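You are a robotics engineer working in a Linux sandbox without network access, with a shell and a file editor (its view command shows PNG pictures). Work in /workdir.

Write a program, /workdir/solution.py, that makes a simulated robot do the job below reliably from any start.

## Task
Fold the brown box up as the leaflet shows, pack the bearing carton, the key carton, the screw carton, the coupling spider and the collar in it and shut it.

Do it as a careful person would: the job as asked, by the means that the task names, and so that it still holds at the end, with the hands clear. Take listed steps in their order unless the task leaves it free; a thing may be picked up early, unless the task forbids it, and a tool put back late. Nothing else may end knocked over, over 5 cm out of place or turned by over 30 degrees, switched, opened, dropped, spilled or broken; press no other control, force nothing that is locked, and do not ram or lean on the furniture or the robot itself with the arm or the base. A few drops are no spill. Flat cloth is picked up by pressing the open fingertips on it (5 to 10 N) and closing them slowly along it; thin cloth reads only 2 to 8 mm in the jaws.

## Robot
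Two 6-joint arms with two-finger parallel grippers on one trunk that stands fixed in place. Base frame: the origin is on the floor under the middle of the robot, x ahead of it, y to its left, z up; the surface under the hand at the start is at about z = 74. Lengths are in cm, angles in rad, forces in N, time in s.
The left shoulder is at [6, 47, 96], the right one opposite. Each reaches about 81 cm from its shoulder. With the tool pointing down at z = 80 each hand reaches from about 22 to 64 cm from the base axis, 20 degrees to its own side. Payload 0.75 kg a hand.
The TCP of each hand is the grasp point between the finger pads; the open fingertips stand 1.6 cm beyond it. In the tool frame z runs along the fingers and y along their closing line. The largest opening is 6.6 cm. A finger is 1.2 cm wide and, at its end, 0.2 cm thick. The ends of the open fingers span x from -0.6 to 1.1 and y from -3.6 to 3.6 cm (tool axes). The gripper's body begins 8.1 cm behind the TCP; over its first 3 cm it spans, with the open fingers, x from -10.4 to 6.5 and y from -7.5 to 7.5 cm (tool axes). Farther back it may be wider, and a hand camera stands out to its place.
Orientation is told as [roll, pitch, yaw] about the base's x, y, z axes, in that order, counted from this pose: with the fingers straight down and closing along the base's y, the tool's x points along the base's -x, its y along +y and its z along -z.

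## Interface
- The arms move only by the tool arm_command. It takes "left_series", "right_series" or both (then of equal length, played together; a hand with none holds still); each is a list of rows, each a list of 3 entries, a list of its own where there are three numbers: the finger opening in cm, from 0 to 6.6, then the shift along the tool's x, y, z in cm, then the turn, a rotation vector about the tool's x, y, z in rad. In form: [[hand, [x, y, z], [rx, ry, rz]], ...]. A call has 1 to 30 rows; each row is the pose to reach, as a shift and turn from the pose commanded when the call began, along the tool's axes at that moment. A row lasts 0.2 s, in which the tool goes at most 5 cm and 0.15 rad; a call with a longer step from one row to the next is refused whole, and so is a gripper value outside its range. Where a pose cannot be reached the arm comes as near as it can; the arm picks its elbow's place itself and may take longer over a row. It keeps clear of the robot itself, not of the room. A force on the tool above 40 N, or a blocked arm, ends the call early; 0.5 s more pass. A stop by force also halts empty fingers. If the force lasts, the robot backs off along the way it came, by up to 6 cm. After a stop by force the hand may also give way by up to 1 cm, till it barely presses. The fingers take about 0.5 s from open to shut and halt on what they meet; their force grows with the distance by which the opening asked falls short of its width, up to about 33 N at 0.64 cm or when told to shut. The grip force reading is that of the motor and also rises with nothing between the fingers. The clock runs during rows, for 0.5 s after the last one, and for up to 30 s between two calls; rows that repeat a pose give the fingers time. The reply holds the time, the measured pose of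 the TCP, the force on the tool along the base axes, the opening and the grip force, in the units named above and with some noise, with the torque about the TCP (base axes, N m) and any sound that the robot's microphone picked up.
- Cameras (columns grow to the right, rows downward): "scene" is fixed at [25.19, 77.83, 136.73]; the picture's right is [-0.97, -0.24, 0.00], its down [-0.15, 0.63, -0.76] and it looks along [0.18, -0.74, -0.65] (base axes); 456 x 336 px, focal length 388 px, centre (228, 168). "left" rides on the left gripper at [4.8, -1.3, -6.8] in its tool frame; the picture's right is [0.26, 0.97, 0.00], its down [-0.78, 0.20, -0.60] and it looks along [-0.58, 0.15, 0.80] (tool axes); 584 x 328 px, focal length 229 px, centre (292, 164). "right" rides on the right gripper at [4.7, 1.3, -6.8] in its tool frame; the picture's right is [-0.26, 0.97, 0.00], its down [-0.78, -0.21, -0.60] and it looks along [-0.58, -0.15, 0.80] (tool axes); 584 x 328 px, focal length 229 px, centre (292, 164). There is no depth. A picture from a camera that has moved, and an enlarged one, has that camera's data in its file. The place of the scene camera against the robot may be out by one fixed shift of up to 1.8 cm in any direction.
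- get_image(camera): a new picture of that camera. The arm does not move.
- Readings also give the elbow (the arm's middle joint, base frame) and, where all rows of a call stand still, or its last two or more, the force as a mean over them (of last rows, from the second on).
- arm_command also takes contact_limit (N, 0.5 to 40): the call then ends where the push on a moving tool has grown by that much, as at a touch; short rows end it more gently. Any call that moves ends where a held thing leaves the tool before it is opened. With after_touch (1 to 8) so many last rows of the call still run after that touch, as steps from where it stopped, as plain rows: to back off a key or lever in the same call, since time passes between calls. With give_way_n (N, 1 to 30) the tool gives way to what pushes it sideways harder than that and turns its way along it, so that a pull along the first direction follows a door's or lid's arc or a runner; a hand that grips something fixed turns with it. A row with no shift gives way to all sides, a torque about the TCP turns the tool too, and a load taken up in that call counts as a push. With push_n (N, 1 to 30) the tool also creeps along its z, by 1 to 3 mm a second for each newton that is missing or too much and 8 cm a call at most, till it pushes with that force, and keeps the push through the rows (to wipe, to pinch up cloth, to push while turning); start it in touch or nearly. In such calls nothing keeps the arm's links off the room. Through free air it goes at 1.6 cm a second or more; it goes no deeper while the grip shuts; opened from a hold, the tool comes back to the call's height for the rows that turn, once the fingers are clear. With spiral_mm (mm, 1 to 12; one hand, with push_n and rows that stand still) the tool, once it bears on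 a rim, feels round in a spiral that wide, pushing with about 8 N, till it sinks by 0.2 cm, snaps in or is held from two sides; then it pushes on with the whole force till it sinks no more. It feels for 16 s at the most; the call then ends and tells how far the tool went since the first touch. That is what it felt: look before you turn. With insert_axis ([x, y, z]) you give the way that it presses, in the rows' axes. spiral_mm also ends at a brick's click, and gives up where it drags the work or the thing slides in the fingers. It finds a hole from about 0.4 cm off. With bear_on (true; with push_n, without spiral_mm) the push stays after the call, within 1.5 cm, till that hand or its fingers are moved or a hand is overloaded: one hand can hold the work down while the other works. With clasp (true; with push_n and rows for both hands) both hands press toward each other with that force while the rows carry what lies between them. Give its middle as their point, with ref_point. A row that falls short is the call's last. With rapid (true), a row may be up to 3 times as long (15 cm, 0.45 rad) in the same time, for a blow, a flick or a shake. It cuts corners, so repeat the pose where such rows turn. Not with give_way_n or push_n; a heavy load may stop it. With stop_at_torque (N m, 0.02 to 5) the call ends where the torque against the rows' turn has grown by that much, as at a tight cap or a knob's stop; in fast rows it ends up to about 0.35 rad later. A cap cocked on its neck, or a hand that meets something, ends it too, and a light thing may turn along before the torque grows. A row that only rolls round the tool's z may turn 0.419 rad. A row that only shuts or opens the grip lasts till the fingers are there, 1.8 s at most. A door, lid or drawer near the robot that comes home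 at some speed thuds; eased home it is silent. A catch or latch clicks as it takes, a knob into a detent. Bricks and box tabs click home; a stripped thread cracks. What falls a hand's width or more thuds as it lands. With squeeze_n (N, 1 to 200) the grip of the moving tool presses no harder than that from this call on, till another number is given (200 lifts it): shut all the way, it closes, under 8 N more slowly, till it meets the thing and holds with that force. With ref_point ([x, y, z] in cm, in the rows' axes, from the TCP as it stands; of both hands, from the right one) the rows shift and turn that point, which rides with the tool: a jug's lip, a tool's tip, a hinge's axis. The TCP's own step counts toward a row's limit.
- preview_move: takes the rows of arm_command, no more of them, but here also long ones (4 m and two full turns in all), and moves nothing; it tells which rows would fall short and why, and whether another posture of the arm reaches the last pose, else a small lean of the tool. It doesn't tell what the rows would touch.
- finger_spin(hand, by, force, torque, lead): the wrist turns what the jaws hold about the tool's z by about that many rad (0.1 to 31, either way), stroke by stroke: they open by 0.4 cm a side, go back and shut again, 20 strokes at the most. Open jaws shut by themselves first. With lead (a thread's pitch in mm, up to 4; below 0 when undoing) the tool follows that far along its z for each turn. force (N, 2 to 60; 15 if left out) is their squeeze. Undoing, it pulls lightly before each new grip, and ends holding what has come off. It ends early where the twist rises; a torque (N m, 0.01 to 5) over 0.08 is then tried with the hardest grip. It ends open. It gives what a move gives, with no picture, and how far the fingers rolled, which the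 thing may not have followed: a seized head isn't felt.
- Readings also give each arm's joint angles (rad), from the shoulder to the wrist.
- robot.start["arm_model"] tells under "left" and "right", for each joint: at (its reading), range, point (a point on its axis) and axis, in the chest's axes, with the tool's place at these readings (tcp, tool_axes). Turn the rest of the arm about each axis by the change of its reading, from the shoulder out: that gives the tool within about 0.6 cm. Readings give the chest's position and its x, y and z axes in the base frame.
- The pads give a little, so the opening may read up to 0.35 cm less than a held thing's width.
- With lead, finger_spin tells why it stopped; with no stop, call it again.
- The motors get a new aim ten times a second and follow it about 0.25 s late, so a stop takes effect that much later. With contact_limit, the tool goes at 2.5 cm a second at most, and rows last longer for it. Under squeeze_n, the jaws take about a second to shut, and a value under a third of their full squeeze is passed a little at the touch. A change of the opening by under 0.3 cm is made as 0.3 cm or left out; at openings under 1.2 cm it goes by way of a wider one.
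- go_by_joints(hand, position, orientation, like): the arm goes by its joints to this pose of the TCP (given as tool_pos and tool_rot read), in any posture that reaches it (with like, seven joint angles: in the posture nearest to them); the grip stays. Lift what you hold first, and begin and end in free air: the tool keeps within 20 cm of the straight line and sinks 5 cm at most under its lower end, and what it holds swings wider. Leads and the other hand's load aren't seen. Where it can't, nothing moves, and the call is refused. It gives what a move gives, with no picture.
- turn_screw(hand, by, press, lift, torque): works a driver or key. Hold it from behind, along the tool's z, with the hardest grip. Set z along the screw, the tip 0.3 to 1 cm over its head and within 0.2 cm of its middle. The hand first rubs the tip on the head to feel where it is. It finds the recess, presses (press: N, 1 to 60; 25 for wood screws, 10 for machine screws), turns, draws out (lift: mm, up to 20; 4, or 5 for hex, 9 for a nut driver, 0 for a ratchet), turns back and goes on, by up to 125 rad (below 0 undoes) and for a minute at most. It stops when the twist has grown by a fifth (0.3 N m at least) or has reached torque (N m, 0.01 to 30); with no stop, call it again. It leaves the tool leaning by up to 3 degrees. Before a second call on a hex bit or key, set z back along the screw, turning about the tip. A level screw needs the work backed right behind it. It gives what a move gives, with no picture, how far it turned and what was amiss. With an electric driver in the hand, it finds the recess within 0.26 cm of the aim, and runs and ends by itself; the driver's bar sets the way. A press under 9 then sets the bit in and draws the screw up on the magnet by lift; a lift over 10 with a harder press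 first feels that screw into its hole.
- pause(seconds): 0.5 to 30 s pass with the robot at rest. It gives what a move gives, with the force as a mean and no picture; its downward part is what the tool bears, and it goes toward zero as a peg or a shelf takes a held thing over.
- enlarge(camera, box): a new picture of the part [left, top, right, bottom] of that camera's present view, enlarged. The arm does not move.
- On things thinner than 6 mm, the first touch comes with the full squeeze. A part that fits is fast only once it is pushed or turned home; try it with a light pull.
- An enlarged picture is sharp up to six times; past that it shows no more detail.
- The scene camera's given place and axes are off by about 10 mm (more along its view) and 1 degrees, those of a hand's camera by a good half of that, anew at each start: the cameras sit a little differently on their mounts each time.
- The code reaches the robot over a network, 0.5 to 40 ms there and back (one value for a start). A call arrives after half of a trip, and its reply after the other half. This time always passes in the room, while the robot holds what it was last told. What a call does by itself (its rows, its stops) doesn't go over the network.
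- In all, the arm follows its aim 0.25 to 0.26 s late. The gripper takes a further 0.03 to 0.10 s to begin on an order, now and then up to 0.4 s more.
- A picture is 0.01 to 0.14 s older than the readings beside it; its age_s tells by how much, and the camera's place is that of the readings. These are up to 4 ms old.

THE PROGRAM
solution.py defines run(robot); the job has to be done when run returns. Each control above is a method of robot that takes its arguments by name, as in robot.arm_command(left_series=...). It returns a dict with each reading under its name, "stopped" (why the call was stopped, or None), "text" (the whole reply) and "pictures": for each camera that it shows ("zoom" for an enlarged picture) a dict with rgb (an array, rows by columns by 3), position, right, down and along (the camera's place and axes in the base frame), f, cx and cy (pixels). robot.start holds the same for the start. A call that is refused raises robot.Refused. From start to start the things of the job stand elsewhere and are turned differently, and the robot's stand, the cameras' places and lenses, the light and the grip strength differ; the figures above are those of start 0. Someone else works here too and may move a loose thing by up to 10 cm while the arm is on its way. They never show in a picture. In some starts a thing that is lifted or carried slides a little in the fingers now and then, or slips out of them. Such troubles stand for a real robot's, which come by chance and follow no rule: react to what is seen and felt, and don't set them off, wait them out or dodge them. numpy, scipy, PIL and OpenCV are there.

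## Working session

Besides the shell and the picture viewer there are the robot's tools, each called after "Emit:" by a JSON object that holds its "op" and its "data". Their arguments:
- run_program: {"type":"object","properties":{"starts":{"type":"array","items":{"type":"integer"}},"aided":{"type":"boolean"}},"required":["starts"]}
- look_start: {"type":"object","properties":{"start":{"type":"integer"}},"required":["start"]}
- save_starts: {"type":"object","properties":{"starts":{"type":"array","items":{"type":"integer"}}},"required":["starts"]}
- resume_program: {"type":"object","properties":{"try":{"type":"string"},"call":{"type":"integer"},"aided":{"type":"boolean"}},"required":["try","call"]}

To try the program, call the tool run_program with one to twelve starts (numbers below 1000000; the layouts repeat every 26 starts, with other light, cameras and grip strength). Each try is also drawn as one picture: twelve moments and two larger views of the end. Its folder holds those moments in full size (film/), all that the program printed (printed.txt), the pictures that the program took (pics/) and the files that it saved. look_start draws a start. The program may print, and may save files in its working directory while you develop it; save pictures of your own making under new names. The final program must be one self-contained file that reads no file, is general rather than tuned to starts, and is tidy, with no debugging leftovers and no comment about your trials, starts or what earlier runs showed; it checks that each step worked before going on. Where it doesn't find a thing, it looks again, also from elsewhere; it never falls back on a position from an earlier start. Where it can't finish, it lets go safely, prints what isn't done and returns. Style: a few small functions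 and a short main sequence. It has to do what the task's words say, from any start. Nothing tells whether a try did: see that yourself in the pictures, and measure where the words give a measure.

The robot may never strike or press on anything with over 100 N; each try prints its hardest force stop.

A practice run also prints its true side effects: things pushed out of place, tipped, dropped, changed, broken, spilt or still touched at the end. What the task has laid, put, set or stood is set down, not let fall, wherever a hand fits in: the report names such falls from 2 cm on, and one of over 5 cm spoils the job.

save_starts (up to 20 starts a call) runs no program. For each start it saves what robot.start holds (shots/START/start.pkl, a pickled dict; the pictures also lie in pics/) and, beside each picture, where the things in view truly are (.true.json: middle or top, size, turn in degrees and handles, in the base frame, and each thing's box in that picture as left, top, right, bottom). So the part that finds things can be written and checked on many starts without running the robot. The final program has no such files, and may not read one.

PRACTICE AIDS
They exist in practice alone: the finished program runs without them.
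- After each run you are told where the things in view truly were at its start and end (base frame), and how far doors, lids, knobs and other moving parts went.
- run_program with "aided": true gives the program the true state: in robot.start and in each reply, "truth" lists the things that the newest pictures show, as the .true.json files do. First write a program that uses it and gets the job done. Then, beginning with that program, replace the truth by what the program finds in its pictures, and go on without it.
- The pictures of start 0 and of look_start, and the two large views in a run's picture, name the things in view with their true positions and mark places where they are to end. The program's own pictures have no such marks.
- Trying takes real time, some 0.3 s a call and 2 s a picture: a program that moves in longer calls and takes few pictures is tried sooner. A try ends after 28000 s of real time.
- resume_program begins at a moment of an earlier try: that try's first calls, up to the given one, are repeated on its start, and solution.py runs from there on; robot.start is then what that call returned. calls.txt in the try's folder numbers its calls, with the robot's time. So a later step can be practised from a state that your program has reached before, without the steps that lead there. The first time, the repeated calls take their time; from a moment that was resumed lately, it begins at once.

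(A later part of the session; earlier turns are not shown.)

```bash
cd /workdir; ls; wc -l src/*; cat src/50_walls.py
```

```text
dev
o
oo
pics
runs
shots
solution.py
src
start0
sum
view
  283 src/10_arms.py
   88 src/20_box.py
  225 src/30_sight.py
  190 src/32_look.py
   90 src/35_hold.py
  131 src/40_crease.py
  193 src/50_walls.py
   97 src/60_parts.py
  205 src/70_pack.py
  124 src/80_lid.py
   16 src/90_main.py
 1642 total

# --------------------------------------------------------------------------------------- walls

# For each ear: the box's place and leeway, and where and how the other hand holds it down.
EARS = {
    'far back ear': ((32.8, -7.8, 1.1), ((0, -11.5), 15, 1)),
    'far front ear': ((33, -8, 2), ((0, 15), -10, -1)),
    'near back ear': ((37.3, -7, 1.5), ((0, -11.5), 25, 1)),
    'near front ear': ((37.3, -7, 1.8), ((0, 15), -10, -1)),
}
LID_HINGES = 'back wall', 'lid'


def turn_ear(rig, box, arm, where, end):
    """Takes an ear between the fingers and turns it in, far enough to spring back square."""
    s, name = (1 if where == 'far' else -1), f'{where} {end} ear'
    start = box.folds[name] if box.folds[name] > 20 else -20
    along = np.array([0, 1 if end == 'back' else -1, 0])
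    fingers = np.array([0.05, -0.08, 0]) * (name == 'far back ear') - UP

    def astride(fold, side, width, camera):
        rising, inward = np.array([s * cos(side), 0, sin(side)]), np.array([-s * sin(side), 0, cos(side)])
        ear = cos(fold) * along + sin(fold) * inward
        tip = [8.15 * s, 0, -0.6] + 8.32 * along + 3.5 * rising + 4.2 * ear
        return box.pose(tip, fingers, camera * ear, width)

    def path(camera):
        turning = [astride(fold, 88, 0, camera) for fold in np.linspace(max(start, 0), 154, 16)]
        return [astride(start, box.folds[where + ' side'], OPEN, camera)._replace(axes=turning[0].axes),
                *turning]

    camera = min((1, -1), key=lambda c: max(abs(arm.joints(pose)[5]) for pose in path(c)))
    approach(rig, box, arm, path(camera)[0])
    first, shut, *poses = path(camera)
    rig.move(arm, first, shut._replace(width=2), shut, step=1.5, squeeze_n=20, wait=3)
    check_card(arm, 'ear')
    rig.move(arm, *poses, swing=0.1, wait=20)
    rig.move(arm, *[astride(fold, 87, 2.5 * (fold < 125), camera) for fold in range(145, 84, -15)],
             swing=0.14, wait=0, squeeze_n=200)
    rig.rise(arm, 9)
    box.folds[name] = 82


def fold_ear(rig, box, name):
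    def step():
        (station, pinned), (where, end, _) = EARS[name], name.split()
        arm, other = rig.ends(box)[::1 if end == 'back' else -1]
        bring(rig, box, *station)
        pin(rig, box, other, *pinned, 16)
        turn_ear(rig, box, arm, where, end)

    until(rig, box, f'turn in the {name}', lambda: box.folds[name] > 55, step, (name,))


def at_front(box, v, z, roll, width, finger, push=NO_PUSH):
    """The hand rolled toward the front wall, with its inner (1) or outer (-1) fingertip at v, z."""
    across = np.array([0, cos(roll), sin(roll)])
    return box.pose([0, v, z] - finger * width / 2 * across, [0, sin(roll), -cos(roll)], [-1, 0, 0], width, push)


def raise_front(rig, box, arm):
    """Slides one finger under the lifted edge and swings the front wall up on it."""
    path = [(-20.0, 0.15), (-18.0, 0.15), (-16.5, 1.8)]
    path += [(-8.65 - 7.3 * cos(angle), 7.3 * sin(angle)) for angle in range(25, 106, 10)]
    approach(rig, box, arm, at_front(box, *path[0], 45, OPEN, -1), 12)
    poses = [at_front(box, v, z, 45, OPEN, -1) for v, z in path]
    rig.land(arm, shifted(poses[0], -0.05 * UP))
    for i in range(0, 12, 3):
        rig.move(arm, *poses[i:i + 3], step=1.0)
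    rig.move(arm, at_front(box, -13, 6.5, 45, OPEN, -1), at_front(box, -22, 6.5, 45, OPEN, -1))


def rolling(box, fold):
    """The inner fingertip pushes the inner wall over, near its top at first so that this folds too."""
    top, radius = min(0.8 * fold, 85), np.interp(fold, [0, 60, 100, 150], [0.6, 1.1, 2.1, 3.9])
    v = -8.65 + 0.66 * sin(top) + radius * sin(fold) - 0.15 * cos(fold)
    z = 4.96 + 0.66 * cos(top) + radius * cos(fold) + 0.15 * sin(fold)
    roll = np.interp(fold, [30, 140], [45, 0])
    push = 20 / (radius + 0.66) * np.array([0, max(cos(fold), 0), -sin(fold)])
    return at_front(box, v, z, roll, 3.5 if fold < 80 else (v + 8.7) / cos(roll), 1, push)


def roll_front(rig, box, arm):
    """Stands the front wall against the ears and rolls the inner wall over them."""
    poses = [at_front(box, -8.65 - 6.5 * cos(angle), 6.5 * sin(angle), 45, 3.2, 1) for angle in range(38, 89, 10)]
    rig.move(arm, at_front(box, -18, 5, 45, 3.2, 1))
    rig.move(arm, *poses, step=1.0)
    for start in range(0, 150, 30):
        rig.move(arm, *[rolling(box, fold) for fold in range(start + 3, start + 31, 3)])


def reroll_front(rig, box, arm):
    """Takes a half-rolled front wall between the fingers and rolls it in again."""
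    approach(rig, box, arm, at_front(box, -14, 2.8, 35, OPEN, -1), 12)
    rig.move(arm, at_front(box, -14, 2.8, 35, OPEN, -1), at_front(box, -8.8, 3.3, 35, OPEN, -1), step=0.7)
    rig.move(arm, *[rolling(box, fold) for fold in range(75, 151, 3)], step=0.3)


def seat_front(rig, box, arm):
    """Works the foot of the inner wall toward the front wall."""
    for roll in (0, 8, 0, -8, -16):
        rig.move(arm, at_front(box, -8.3, 1.5, roll, 0, 1), wait=2)
    rig.move(arm, *[at_front(box, 0.06 * roll - 7.07, 1.3, roll, 1.5, 1, -5 * UP) for roll in (-18, -2)], swing=0.02)
    rig.move(arm, at_front(box, -8.3, 1.9, 0, 3, 0), wait=4)
    box.folds.update({'front wall': 90, 'wall top': 85, 'inner wall': 95})


def press_home(rig, box, arm):
    """Presses the rolled wall down, so that its tabs go fully into their slots."""
    def on_top(height, force):
        return box.pose([0, -8.15, height], -UP, [0, -1, 0], 5, -force * UP)

    approach(rig, box, arm, on_top(6, 0))
    rig.move(arm, on_top(6, 0))
    for force in (0, 8, 16, 24):
        rig.move(arm, on_top(5.1, force), step=0.4)
    rig.move(arm, on_top(6, 0), shifted(on_top(10, 0), box.axes @ [0, -5, 0]))
    box.folds.update({'wall top': 90 if rig.clicks else 40, 'inner wall': 90})


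def lock_front(rig, box):
    back, front = rig.ends(box)
    if box.folds['front wall'] < 10:
        lift_edge(rig, box, 'inner wall')
    bring(rig, box, 36, -8 if box.lid_side > 0 else 2, 2.5)  # clear of the tools on the left
    pin(rig, box, back, (0, 7), -22, -1)
    if box.folds['front wall'] < 35:
        raise_front(rig, box, front)
    else:
        rig.hover(front, at_front(box, -18, 5, 45, 3.2, 1), 12)
    half_rolled = box.folds['wall top'] + box.folds['inner wall'] > 70
    (reroll_front if half_rolled else roll_front)(rig, box, front)
    seat_front(rig, box, front)
    press_home(rig, box, front)


def lid_angle(box):
    return box.folds['back wall'] + box.folds['lid']


def at_back(box, radius, angle, roll, finger):
    """The open hand rolled toward the back wall, with one fingertip on an arc about its hinge."""
    return at_front(box, 8.65 + radius * cos(angle), 0.15 + radius * sin(angle), -roll, OPEN, -finger)


def swing_back(rig, box):
    """Slides one finger under the lid's end and swings the back wall up against the ears."""
    def under(angle, radius=22.3):
        return at_back(box, radius, angle, np.interp(angle, [40, 100], [40, 54]), -1)

    back, front = rig.ends(box)
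    lift_edge(rig, box, 'flap')
    bring(rig, box, 39, -15, 1.5, 20)
    steady(rig, box, front)
    approach(rig, box, back, under(0, 26.3), 12)
    rig.land(back, under(0, 26.3))
    rig.move(back, under(0, 24.3), under(4, 22.8), step=0.7)
    rig.move(back, *map(under, range(10, 101, 6)), step=1.0)
    rig.robot.pause(seconds=5)
    rig.move(back, *map(under, range(90, 39, -10)), under(40, 29))
    withdraw(rig, box, front)
    box.folds['back wall'] = 40


def lay_open(rig, box):
    """Lays the lid, which has sprung back part of the way, on the table again."""
    back, front = rig.ends(box)
    steady(rig, box, front)
    poses = [at_back(box, 19.6, angle, 0, 1) for angle in np.linspace(lid_angle(box) + 12, 0, 12)]
    rig.hover(back, poses[0], 24)
    rig.move(back, *poses)
    rig.robot.pause(seconds=10)
    rig.rise(back, 10)
    withdraw(rig, box, front)
    box.folds.update({'back wall': 0, 'lid': 0})


def fold_back(rig, box):
    until(rig, box, 'fold the back wall', lambda: lid_angle(box) > 25,
          partial(swing_back, rig, box), LID_HINGES)
    until(rig, box, 'lay the lid open', lambda: lid_angle(box) < 4,
          partial(lay_open, rig, box), LID_HINGES)


def fold_box(rig, box):
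    fold_sides(rig, box)
    lift_edge(rig, box, 'inner wall')
    for name in EARS:
        fold_ear(rig, box, name)
    until(rig, box, 'lock the front wall', lambda: rig.clicks >= 2 and box.folds['front wall'] > 80,
          partial(lock_front, rig, box), ('front wall', 'inner wall'))
    fold_back(rig, box)
    fold_lid_edges(rig, box)
```

```bash
cd /workdir; cat src/80_lid.py src/90_main.py
```

```text
# ----------------------------------------------------------------------------------------- lid

def on_lid(angle, reach, depth):
    """A point so far along the lid and under it, when it has swung up from the table by the angle."""
    wall = min(angle, 90)
    return np.array([0, 8.65 + 4.8 * cos(wall) + reach * cos(angle) - depth * sin(angle),
                     0.15 + 4.8 * sin(wall) + reach * sin(angle) + depth * cos(angle)])


def raise_back(rig, box):
    """Lifts back wall and lid by the rear of a wing, far enough to stay up."""
    def holding(angle, width=0):
        return box.pose(on_lid(angle, 6.0, 2.0) - [7.7, 0, 0], [0, sin(angle / 3), -cos(angle / 3)],
                        [0, 1, 0], width, 3 * np.array([0, cos(angle + 45), sin(angle + 45)]) * (angle > 0))

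    back, front = rig.ends(box)
    bring_between_hands(rig, box, 1.8)
    steady(rig, box, front)
    approach(rig, box, back, holding(0, 3))
    rig.move(back, holding(0, 3), holding(0), squeeze_n=15, wait=4)
    check_card(back, 'wing')
    rig.move(back, *map(holding, range(5, 71, 5)))
    rig.robot.pause(seconds=5)
    rig.move(back, holding(55), holding(40), holding(40, 3), squeeze_n=200, wait=3)
    rig.rise(back, 18)
    withdraw(rig, box, front)
    box.folds['back wall'] = 23


def behind_lid(box, angle):
    """One fingertip behind the lid, with the lid's end between the open fingers.

    While the lid is low, the hand keeps to its far corner, away from the tools beside the mat.
    """
    lean, aside = np.interp(angle, [40, 90], [50, 33]), np.interp(angle, [40, 100], [1, 0])
    slope, depth = max(angle, 86 - lean), np.interp(angle, [50, 100, 150], [4.0, 2.3, 3.5])
    tip = on_lid(angle, 16.4, -0.15) - depth * np.array([0, cos(slope), sin(slope)])
    tip[::2] = 5.3 * aside, max(tip[2], 0.5)
    across = np.array([0, cos(lean), -sin(lean)])
    return box.pose(tip - OPEN / 2 * across, [-0.3 * aside, -sin(lean), -cos(lean)], [-1, 0, 0], OPEN)


def spanning(box, front, rear, push=NO_PUSH):
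    """The two fingertips at these points, one behind the other along v."""
    across = rear - front
    return box.pose((front + rear) / 2, [0, across[2], -across[1]], [-1, 0, 0], np.linalg.norm(across), push)


def backing(box, angle, gap=0.0):
    """One fingertip on the lid near its hinge and the other behind the back wall."""
    front, v = on_lid(angle, 5.5, -0.15), 8.8 + gap
    return spanning(box, front, np.array([0, v, front[2] - np.sqrt(OPEN ** 2 - (v - front[1]) ** 2)]))


def tucking(box, angle, fold, reach, push):
    """One fingertip on the lid near its end and the other so far along the flap."""
    on_flap = on_lid(angle, 16.3 + reach * cos(fold) + 0.15 * sin(fold), reach * sin(fold) - 0.15 * cos(fold))
    return spanning(box, on_flap, on_lid(angle, 13.5, -0.15), np.array([0, push, 0]))


def swing_lid(rig, box):
    """Pushes the lid over from behind and ends with that hand across its hinge."""
    back, front = rig.ends(box)
    start = min(lid_angle(box) - 5, 135)
    end = box.folded({name: np.array([[0, 29.75, 0]]) for name in PANELS})[list(PANELS).index('lid')]
    offset = box.axes @ (end - on_lid(lid_angle(box), 16.3, 0))

    def pushing(angle):
        return shifted(behind_lid(box, angle), offset * np.interp(angle - start, [5, 35], [1, 0]))

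    if start < 70:
        steady(rig, box, front)
    beyond = shifted(pushing(start), box.axes @ [0, 5 * cos(start + 8), 5 * sin(start + 8)])
    rig.hover(back, beyond, max(20, end[2] + 8))
    rig.move(back, beyond, pushing(start))
    if start < 70:
        rig.move(back, *map(pushing, np.linspace(start, 100, 10)), step=1.0)
        withdraw(rig, box, front)
    rig.move(back, *map(pushing, np.linspace(start if start >= 70 else 100, 140, 7)), step=1.0)
    rig.move(back, *[spanning(box, on_lid(145, reach + 6.5, -0.8), on_lid(145, reach, -0.15))
                     for reach in (12, 8, 4, 0)], step=1.0)
    rig.move(back, backing(box, 148, 1.2), backing(box, 152, 0.2), step=0.7)


def tuck_flap(rig, box, arm):
    """Bends the flap under, far enough to pass behind the front wall, and lowers it in."""
    start = np.clip(lid_angle(box) - 1, 158, 165)
    rig.hover(arm, tucking(box, start, 50, 3, 0), 18)
    for fold, push in ((50, 0), (65, 0), (80, 3), (95, 6), (110, 9), (120, 10)):
        rig.move(arm, tucking(box, start + 0.2 * push, fold, 3, push), step=0.6)
    for stage in ((168, 117, 3, 10), (171, 112, 3, 10), (174, 108, 2.4, 8), (175, 100, 1.8, 4)):
        rig.move(arm, tucking(box, *stage), step=0.5)
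    rig.move(arm, spanning(box, on_lid(174, 19.5, -0.6), on_lid(174, 13.5, -0.15)), step=0.6)


def press_lid(rig, box, arm):
    """Presses the lid down with one fingertip till the other meets the top of the front wall."""
    for height, force in ((6.8, 0), (6.0, 5), (5.1, 10)):
        rig.move(arm, box.pose([0, -6.6, height], -UP, [-1, 0, 0], 3.5, -force * UP), step=0.4)
        if arm.pose().tip[2] > TABLE + height + 0.5:
            raise Failed('the lid does not go down')


def close_lid(rig, box):
    back, front = rig.ends(box)
    if lid_angle(box) < 171:
        swing_lid(rig, box)
        tuck_flap(rig, box, front)
        press_lid(rig, box, front)
        rig.move(back, shifted(back.aim, box.axes @ [0, 2, 2]), shifted(back.aim, box.axes @ [0, 6, 8]))
    else:
        rig.hover(front, box.pose([0, -6.6, 7], -UP, [-1, 0, 0], 3.5), 12)
        press_lid(rig, box, front)
    rig.robot.pause(seconds=5)
    box.folds.update({'back wall': 88, 'lid': 92, 'flap': 88})


def shut(rig, box):
    until(rig, box, 'raise the back wall', lambda: lid_angle(box) > 14,
          partial(raise_back, rig, box), LID_HINGES)
    until(rig, box, 'shut the lid', lambda: lid_angle(box) > 174 and box.folds['flap'] > 80,
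          partial(close_lid, rig, box), LID_HINGES)


# ---------------------------------------------------------------------------------------- main

def run(robot):
    rig = Rig(robot)
    jobs = {'folding the box': fold_box, 'packing the parts': pack, 'shutting the lid': shut}
    try:
        box = calibrate(rig)
        look(rig, box)
        for job in list(jobs):
            jobs[job](rig, box)
            del jobs[job]
    except (Failed, robot.Refused) as trouble:
        let_go(rig)
        print(f'Gave up: {trouble}. Not done: {", ".join(jobs)}.')
```

```bash
cd /workdir; cat src/10_arms.py src/20_box.py
```

```text
"""Folds a roll-end mailer from its flat blank, packs five parts in it and shuts it.

Lengths are in cm and forces in N. Joint angles are in rad; folds and leans are in degrees.
"""
import re
from collections import namedtuple
from contextlib import suppress
from functools import partial
from itertools import product

import cv2
import numpy as np
from scipy import ndimage
from scipy.optimize import least_squares
from scipy.spatial import cKDTree
from scipy.spatial.transform import Rotation
from scipy.stats import qmc

TABLE = 74.0
OPEN = 6.6
UP = np.array([0.0, 0.0, 1.0])
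NO_PUSH = np.zeros(3)


class Failed(Exception):
    """A step did not work."""


class Blocked(Failed):
    """A move was stopped or cannot be reached."""


def sin(degrees):
    return np.sin(np.radians(degrees))


def cos(degrees):
    return np.cos(np.radians(degrees))


def bearing(vector):
    return np.degrees(np.arctan2(vector[1], vector[0]))


def unit(vector):
    return np.asarray(vector, float) / np.linalg.norm(vector)


def turn(vector):
    return cv2.Rodrigues(np.asarray(vector, float))[0]


def turn_vector(matrix):
    return Rotation.from_matrix(matrix).as_rotvec()


def about_y(angle):
    return turn([0, angle, 0])


def about_z(angle):
    return turn([0, 0, angle])


# ---------------------------------------------------------------------------------------- arms

UPPER_ARM, ELBOW_BEND, FOREARM, HAND = 30.585, 0.196, 30.0, 19.97
FINGERTIP = np.array([0.35, 0.0, 1.6])
JOINT_MIN = np.array([-3.05, -1.81, 0.27, -2.95, 0.1, -3.0])
JOINT_MAX = np.array([3.05, 1.19, 3.1, 2.95, 2.1, 3.0])
JOINT_SAG = np.array([0, 18.5, 8.7, 0, 0, 0]) / 1000
JOINT_FRICTION = np.array([3, 10.5, 6.5, 2, 2, 4.5]) / 1000
JOINT_STIFFNESS = np.array([130, 200, 210, 45, 100, 30]) * 100.0

# The point between the fingertips, the tool's axes, the opening and the force to exert.
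Pose = namedtuple('Pose', 'tip axes width push', defaults=[NO_PUSH])


def shifted(pose, shift):
    return Pose(pose.tip + shift, pose.axes, pose.width)


def lowest(pose):
    """The height of the lowest corner of the fingertips."""
    return pose.tip[2] - np.abs(pose.axes[2, :2]) @ [0.45, pose.width / 2]


def camera_frame(picture):
    axes = np.c_[picture['right'], picture['down'], picture['along']]
    return np.array(picture['position']), Rotation.from_matrix(axes).as_matrix()


class Arm:
    """Kinematics of one arm, its calibration and what it was last told."""

    def __init__(self, name, reading):
        self.name = name
        self.side = 1 if name == 'left' else -1
        self.shoulder = np.array([6.0, 47.0 * self.side, 96.0])
        self.offsets = np.zeros(6)
        self.mount = np.zeros(6)
        self.trim = 0.0
        self.laden = False
        self.card_shade = np.array([165, 0.47, 0.06])
        self.read(reading)
        self.take_stock()
        (tcp, axes), (eye, camera) = self.reported, camera_frame(reading['pictures'][name])
        self.seat = axes.T @ (eye - tcp), axes.T @ camera

    def read(self, reading):
        self.posture = list(reading[self.name + '_joint angles'])
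        self.width = reading[self.name + '_width']
        self.grip = reading[self.name + '_finger_force']
        self.force = np.array(reading[self.name + '_ft_force'])
        self.torque = np.array(reading[self.name + '_wrist_torque'])
        axes = Rotation.from_euler('xyz', reading[self.name + '_tool_rot']).as_matrix()
        tcp, axes = np.array(reading[self.name + '_tool_pos']), axes * [-1, 1, -1]
        self.reported = tcp, axes
        self.encoders = self.joints(Pose(tcp + axes @ FINGERTIP, axes, self.width))

    def take_stock(self):
        """Goes on from the measured pose, as the robot does at the start and after a stop."""
        self.told = self.reported
        self.aim = self.pose()
        self.slack = np.zeros(6)

    def chain(self, q):
        """The TCP, the tool's axes, and a point and an axis for each joint."""
        waist = about_z(q[0])
        fore = waist @ about_y(q[1] + q[2])
        rolled = fore @ about_z(q[3])
        axes = rolled @ about_y(q[4]) @ about_z(q[5])
        elbow = self.shoulder + UPPER_ARM * (waist @ about_y(q[1] + ELBOW_BEND))[:, 2]
        wrist = elbow + FOREARM * fore[:, 2]
        points = np.array([self.shoulder, self.shoulder, elbow, wrist, wrist, wrist])
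        lines = np.array([UP, waist[:, 1], waist[:, 1], fore[:, 2], rolled[:, 1], axes[:, 2]])
        return wrist + HAND * axes[:, 2], axes, points, lines

    def pose_at(self, q, width):
        tcp, axes = self.chain(q)[:2]
        return Pose(tcp + axes @ FINGERTIP, axes, width)

    def pose(self):
        return shifted(self.pose_at(self.encoders + self.offsets, self.width), -self.trim * UP)

    def joints(self, pose):
        wrist = pose.tip - pose.axes @ (FINGERTIP + HAND * UP) - self.shoulder
        span = (wrist @ wrist - UPPER_ARM ** 2 - FOREARM ** 2) / (2 * UPPER_ARM * FOREARM)
        elbow = np.arccos(np.clip(span, -1, 1))
        lift = (np.arctan2(np.hypot(*wrist[:2]), wrist[2])
                - np.arctan2(FOREARM * np.sin(elbow), UPPER_ARM + FOREARM * np.cos(elbow)))
        waist = np.arctan2(wrist[1], wrist[0])
        rest = (about_z(waist) @ about_y(lift + elbow)).T @ pose.axes
        return np.array([waist, lift - ELBOW_BEND, elbow + ELBOW_BEND,
                         np.arctan2(rest[1, 2], rest[0, 2]), np.arccos(np.clip(rest[2, 2], -1, 1)),
                         np.arctan2(rest[2, 1], -rest[2, 0])])

    def reaches(self, pose, margin=0.0):
        q = self.joints(pose) - self.offsets
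        bent = q[2] + min(self.offsets[2], 0) > JOINT_MIN[2] + np.sqrt(margin)
        return bent and (q > JOINT_MIN + margin).all() and (q < JOINT_MAX - margin).all()

    def straight(self, poses, step, swing):
        """Small steps along straight lines through the poses."""
        steps, a = [], self.aim
        for b in poses:
            twist = turn_vector(a.axes.T @ b.axes)
            count = int(max(np.linalg.norm(b.tip - a.tip) / step, np.linalg.norm(twist) / swing,
                            np.linalg.norm(b.push - a.push) / 4)) + 1
            for t in np.arange(1, count + 1) / count:
                steps.append(Pose(a.tip + t * (b.tip - a.tip), a.axes @ turn(t * twist),
                                  a.width + t * (b.width - a.width), a.push + t * (b.push - a.push)))
            a = b
        return steps

    def by_joints(self, pose):
        """Small steps to the pose along a straight line of the joint angles."""
        a, b = self.joints(self.aim), self.joints(pose)
        count = int(max(np.abs(b - a).max() / 0.1, np.linalg.norm(pose.tip - self.aim.tip) / 3)) + 1
        return [self.pose_at(a + t * (b - a), pose.width) for t in np.arange(1, count + 1) / count]

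    def orders(self, steps):
        """What to tell the robot for these steps, allowing for offsets, friction and give."""
        orders, (tcp, axes), before = [], self.told, self.joints(self.aim)
        for pose in steps:
            q = self.joints(pose)
            self.slack = np.clip(self.slack + (q - before) / 0.004, -1, 1)
            points, lines = self.chain(q)[2:]
            give = np.cross(lines, pose.tip - points) @ pose.push / JOINT_STIFFNESS
            goal = self.chain(q - self.offsets - JOINT_SAG + JOINT_FRICTION * self.slack + give)
            goal = goal[0] + self.trim * UP, goal[1]
            shift, twist = goal[0] - tcp, turn_vector(axes.T @ goal[1])
            count = int(max(np.linalg.norm(shift) / 4.9, np.linalg.norm(twist) / 0.148)) + 1
            orders += [(tcp + t * shift, axes @ turn(t * twist), float(np.clip(pose.width, 0, OPEN)))
                       for t in np.arange(1, count + 1) / count]
            tcp, axes, before, self.aim = goal[0], goal[1], q, pose
        return orders

    def rows(self, orders):
        tcp, axes = self.told
        self.told = orders[-1][:2]
        return [[width, (axes.T @ (p - tcp)).tolist(), turn_vector(axes.T @ r).tolist()]
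                for p, r, width in orders]


class Rig:
    """Both arms, moved by poses of their fingertips."""

    def __init__(self, robot):
        self.robot = robot
        self.arms = [Arm(name, robot.start) for name in ('left', 'right')]
        self.clicks = 0

    def ends(self, box):
        """The arm on the side of the lid, and the one on the side of the front wall."""
        return self.arms[::box.lid_side]

    def take(self, reading):
        for arm in self.arms:
            arm.read(reading)
        self.clicks += reading['text'].partition('heard:')[2].count('click')

    def play(self, paths, wait=1, **options):
        orders = {arm: arm.orders(steps) for arm, steps in paths.items()}
        count, done = max(map(len, orders.values())) + wait, 0
        for series in orders.values():
            series += series[-1:] * (count - len(series))
        while done < count:
            rows = {arm.name + '_series': arm.rows(series[done:done + 30])
                    for arm, series in orders.items()}
            reply = self.robot.arm_command(**rows, **options)
            self.take(reply)
            let_slip = re.search(r'row (\d+).*left the tool', reply['text'])
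            if let_slip and len(paths) == 1 and not any(arm.laden for arm in paths):
                arm, = paths
                done += max(int(let_slip[1]) - 1, 1)
                arm.told = orders[arm][done - 1][:2]
                self.restate(arm)
            elif reply['stopped'] or 'out of reach' in reply['text']:
                for arm in paths:
                    arm.take_stock()
                raise Blocked(reply['stopped'] or 'a pose was out of reach')
            else:
                done += 30

    def move(self, arm, *poses, step=2.0, swing=0.08, **options):
        """Takes one hand through the poses along straight lines."""
        steps = arm.straight(poses, step, swing)
        if not all(map(arm.reaches, poses)):
            raise Blocked(f'the {arm.name} hand cannot reach that far')
        self.play({arm: steps}, **options)

    def travel(self, goals):
        """Takes the hands through free air."""
        if not all(arm.reaches(pose) for arm, pose in goals.items()):
            raise Blocked('a hand cannot reach that far')
        self.play({arm: arm.by_joints(pose) for arm, pose in goals.items()}, wait=4)

    def restate(self, arm):
        """Tells the present pose outright, since the robot's sum of many small rows drifts."""
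        tcp, axes = arm.told
        angles = Rotation.from_matrix(axes * [-1, 1, -1]).as_euler('xyz')
        self.take(self.robot.go_by_joints(hand=arm.name, position=tcp.tolist(),
                                          orientation=angles.tolist(), like=arm.posture))

    def rise(self, arm, height):
        """Lifts the fingertips to at least this height above the table."""
        missing = TABLE + height - arm.aim.tip[2]
        if missing > 0.5:
            self.move(arm, shifted(arm.aim, missing * UP), step=3.0)

    def hover(self, arm, pose, height=9.0):
        """Brings the hand over a pose, at this height above the table."""
        self.rise(arm, height)
        self.travel({arm: shifted(pose, (TABLE + height - pose.tip[2]) * UP)})
        self.restate(arm)

    def land(self, arm, pose):
        """Sets a fingertip down gently and learns from the touch how high the hand truly is."""
        self.move(arm, shifted(pose, 1.2 * UP), wait=0)
        self.move(arm, shifted(pose, 0), pose._replace(push=-8 * UP), step=0.41)
        arm.trim += np.clip(lowest(arm.pose()) - lowest(pose), -0.5, 0.5)


# ----------------------------------------------------------------------------------------- box

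CARD = 0.3
Panel = namedtuple('Panel', 'parent pivot axis outline')


def both_halves(half):
    return half + [(-u, v) for u, v in half[::-1]]


def cutting_plan():
    """The flat blank. u runs away from the robot, v from the floor's middle toward the lid."""
    plan = {
        'floor': Panel(None, (0, 0), (0, 0), both_halves([(8.18, -8.65), (8.18, 8.65)])),
        'front wall': Panel('floor', (0, -8.65), (-1, 0), both_halves([(8.3, -13.46), (8.3, -8.65)])),
        'wall top': Panel('front wall', (0, -13.46), (-1, 0),
                          both_halves([(7.93, -14.12), (7.93, -13.46)])),
        'inner wall': Panel('wall top', (0, -14.12), (-1, 0), both_halves(
            [(2.72, -18.5), (2.95, -18.8), (6.0, -18.8), (6.27, -18.5), (7.56, -18.5), (7.93, -14.12)])),
        'back wall': Panel('floor', (0, 8.65), (1, 0), both_halves([(8.18, 8.65), (8.18, 13.45)])),
        'lid': Panel('back wall', (0, 13.45), (1, 0), both_halves([(7.82, 13.45), (7.82, 29.75)])),
        'flap': Panel('lid', (0, 29.75), (1, 0), both_halves([(7.3, 29.75), (6.1, 33.72)])),
    }
    paired = {
        'side': ('floor', (8.15, 0), (0, -1), [(8.15, -8.32), (13, -8.32), (13, 8.32), (8.15, 8.32)]),
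        'front ear': ('{} side', (0, -8.32), (-1, 0),
                      [(8.54, -8.32), (8.54, -14.13), (11.8, -14.13), (12.8, -12.13), (12.8, -8.32)]),
        'back ear': ('{} side', (0, 8.32), (1, 0),
                     [(12.8, 8.32), (12.8, 11.88), (11.8, 13.85), (8.55, 13.85), (8.55, 8.32)]),
        'wing': ('lid', (7.7, 0), (0, -1), [(7.7, 14.08), (8.6, 14.3), (9.25, 14.7), (10.18, 15.66),
                                            (10.97, 16.9), (11.8, 18.47), (11.8, 27.55), (7.7, 29.1)]),
    }
    for where, s in (('far', 1), ('near', -1)):
        for name, (parent, pivot, axis, outline) in paired.items():
            plan[f'{where} {name}'] = Panel(parent.format(where), (s * pivot[0], pivot[1]),
                                            (axis[0], s * axis[1]), [(s * u, v) for u, v in outline[::s]])
    return plan


PANELS = cutting_plan()


class Box:
    """Where the box lies and how far each panel is folded.

    The lid may point to either side; v is mirrored with it, so one plan serves for both.
    """

    def __init__(self, place, lid_side):
        self.place = np.array(place, float)
        self.lid_side = lid_side
        self.folds = dict.fromkeys(PANELS, 0.0)

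    def copy(self):
        other = Box(self.place, self.lid_side)
        other.folds.update(self.folds)
        return other

    @property
    def axes(self):
        return about_z(np.radians(self.place[2])) * [1, self.lid_side, 1]

    def to_base(self, points):
        return np.asarray(points, float) @ self.axes.T + [*self.place[:2], TABLE]

    def from_base(self, points):
        return (points - self.to_base([0, 0, 0])) @ self.axes

    def pose(self, tip, fingers, camera, width, push=NO_PUSH):
        """A pose given in the box's axes: where the fingers point, and the camera's side."""
        z = self.axes @ unit(fingers)
        y = unit(np.cross(z, self.axes @ camera))
        return Pose(self.to_base(tip), np.c_[np.cross(y, z), y, z], width, self.axes @ push)

    def panel_frames(self):
        """For each panel, the turn and the shift that take it from the plan to the box's axes."""
        frames = {None: (np.eye(3), CARD / 2 * UP)}
        for name, panel in PANELS.items():
            (axes, shift), pivot = frames[panel.parent], np.array([*panel.pivot, 0])
            folded = axes @ turn(np.radians(self.folds[name]) * np.array([*panel.axis, 0]))
            frames[name] = folded, shift + (axes - folded) @ pivot
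        return frames

    def folded(self, flat):
        """Takes points of the plan, listed by panel, to the box's axes."""
        frames = self.panel_frames()
        return np.vstack([flat[name] @ frames[name][0].T + frames[name][1] for name in PANELS])
```

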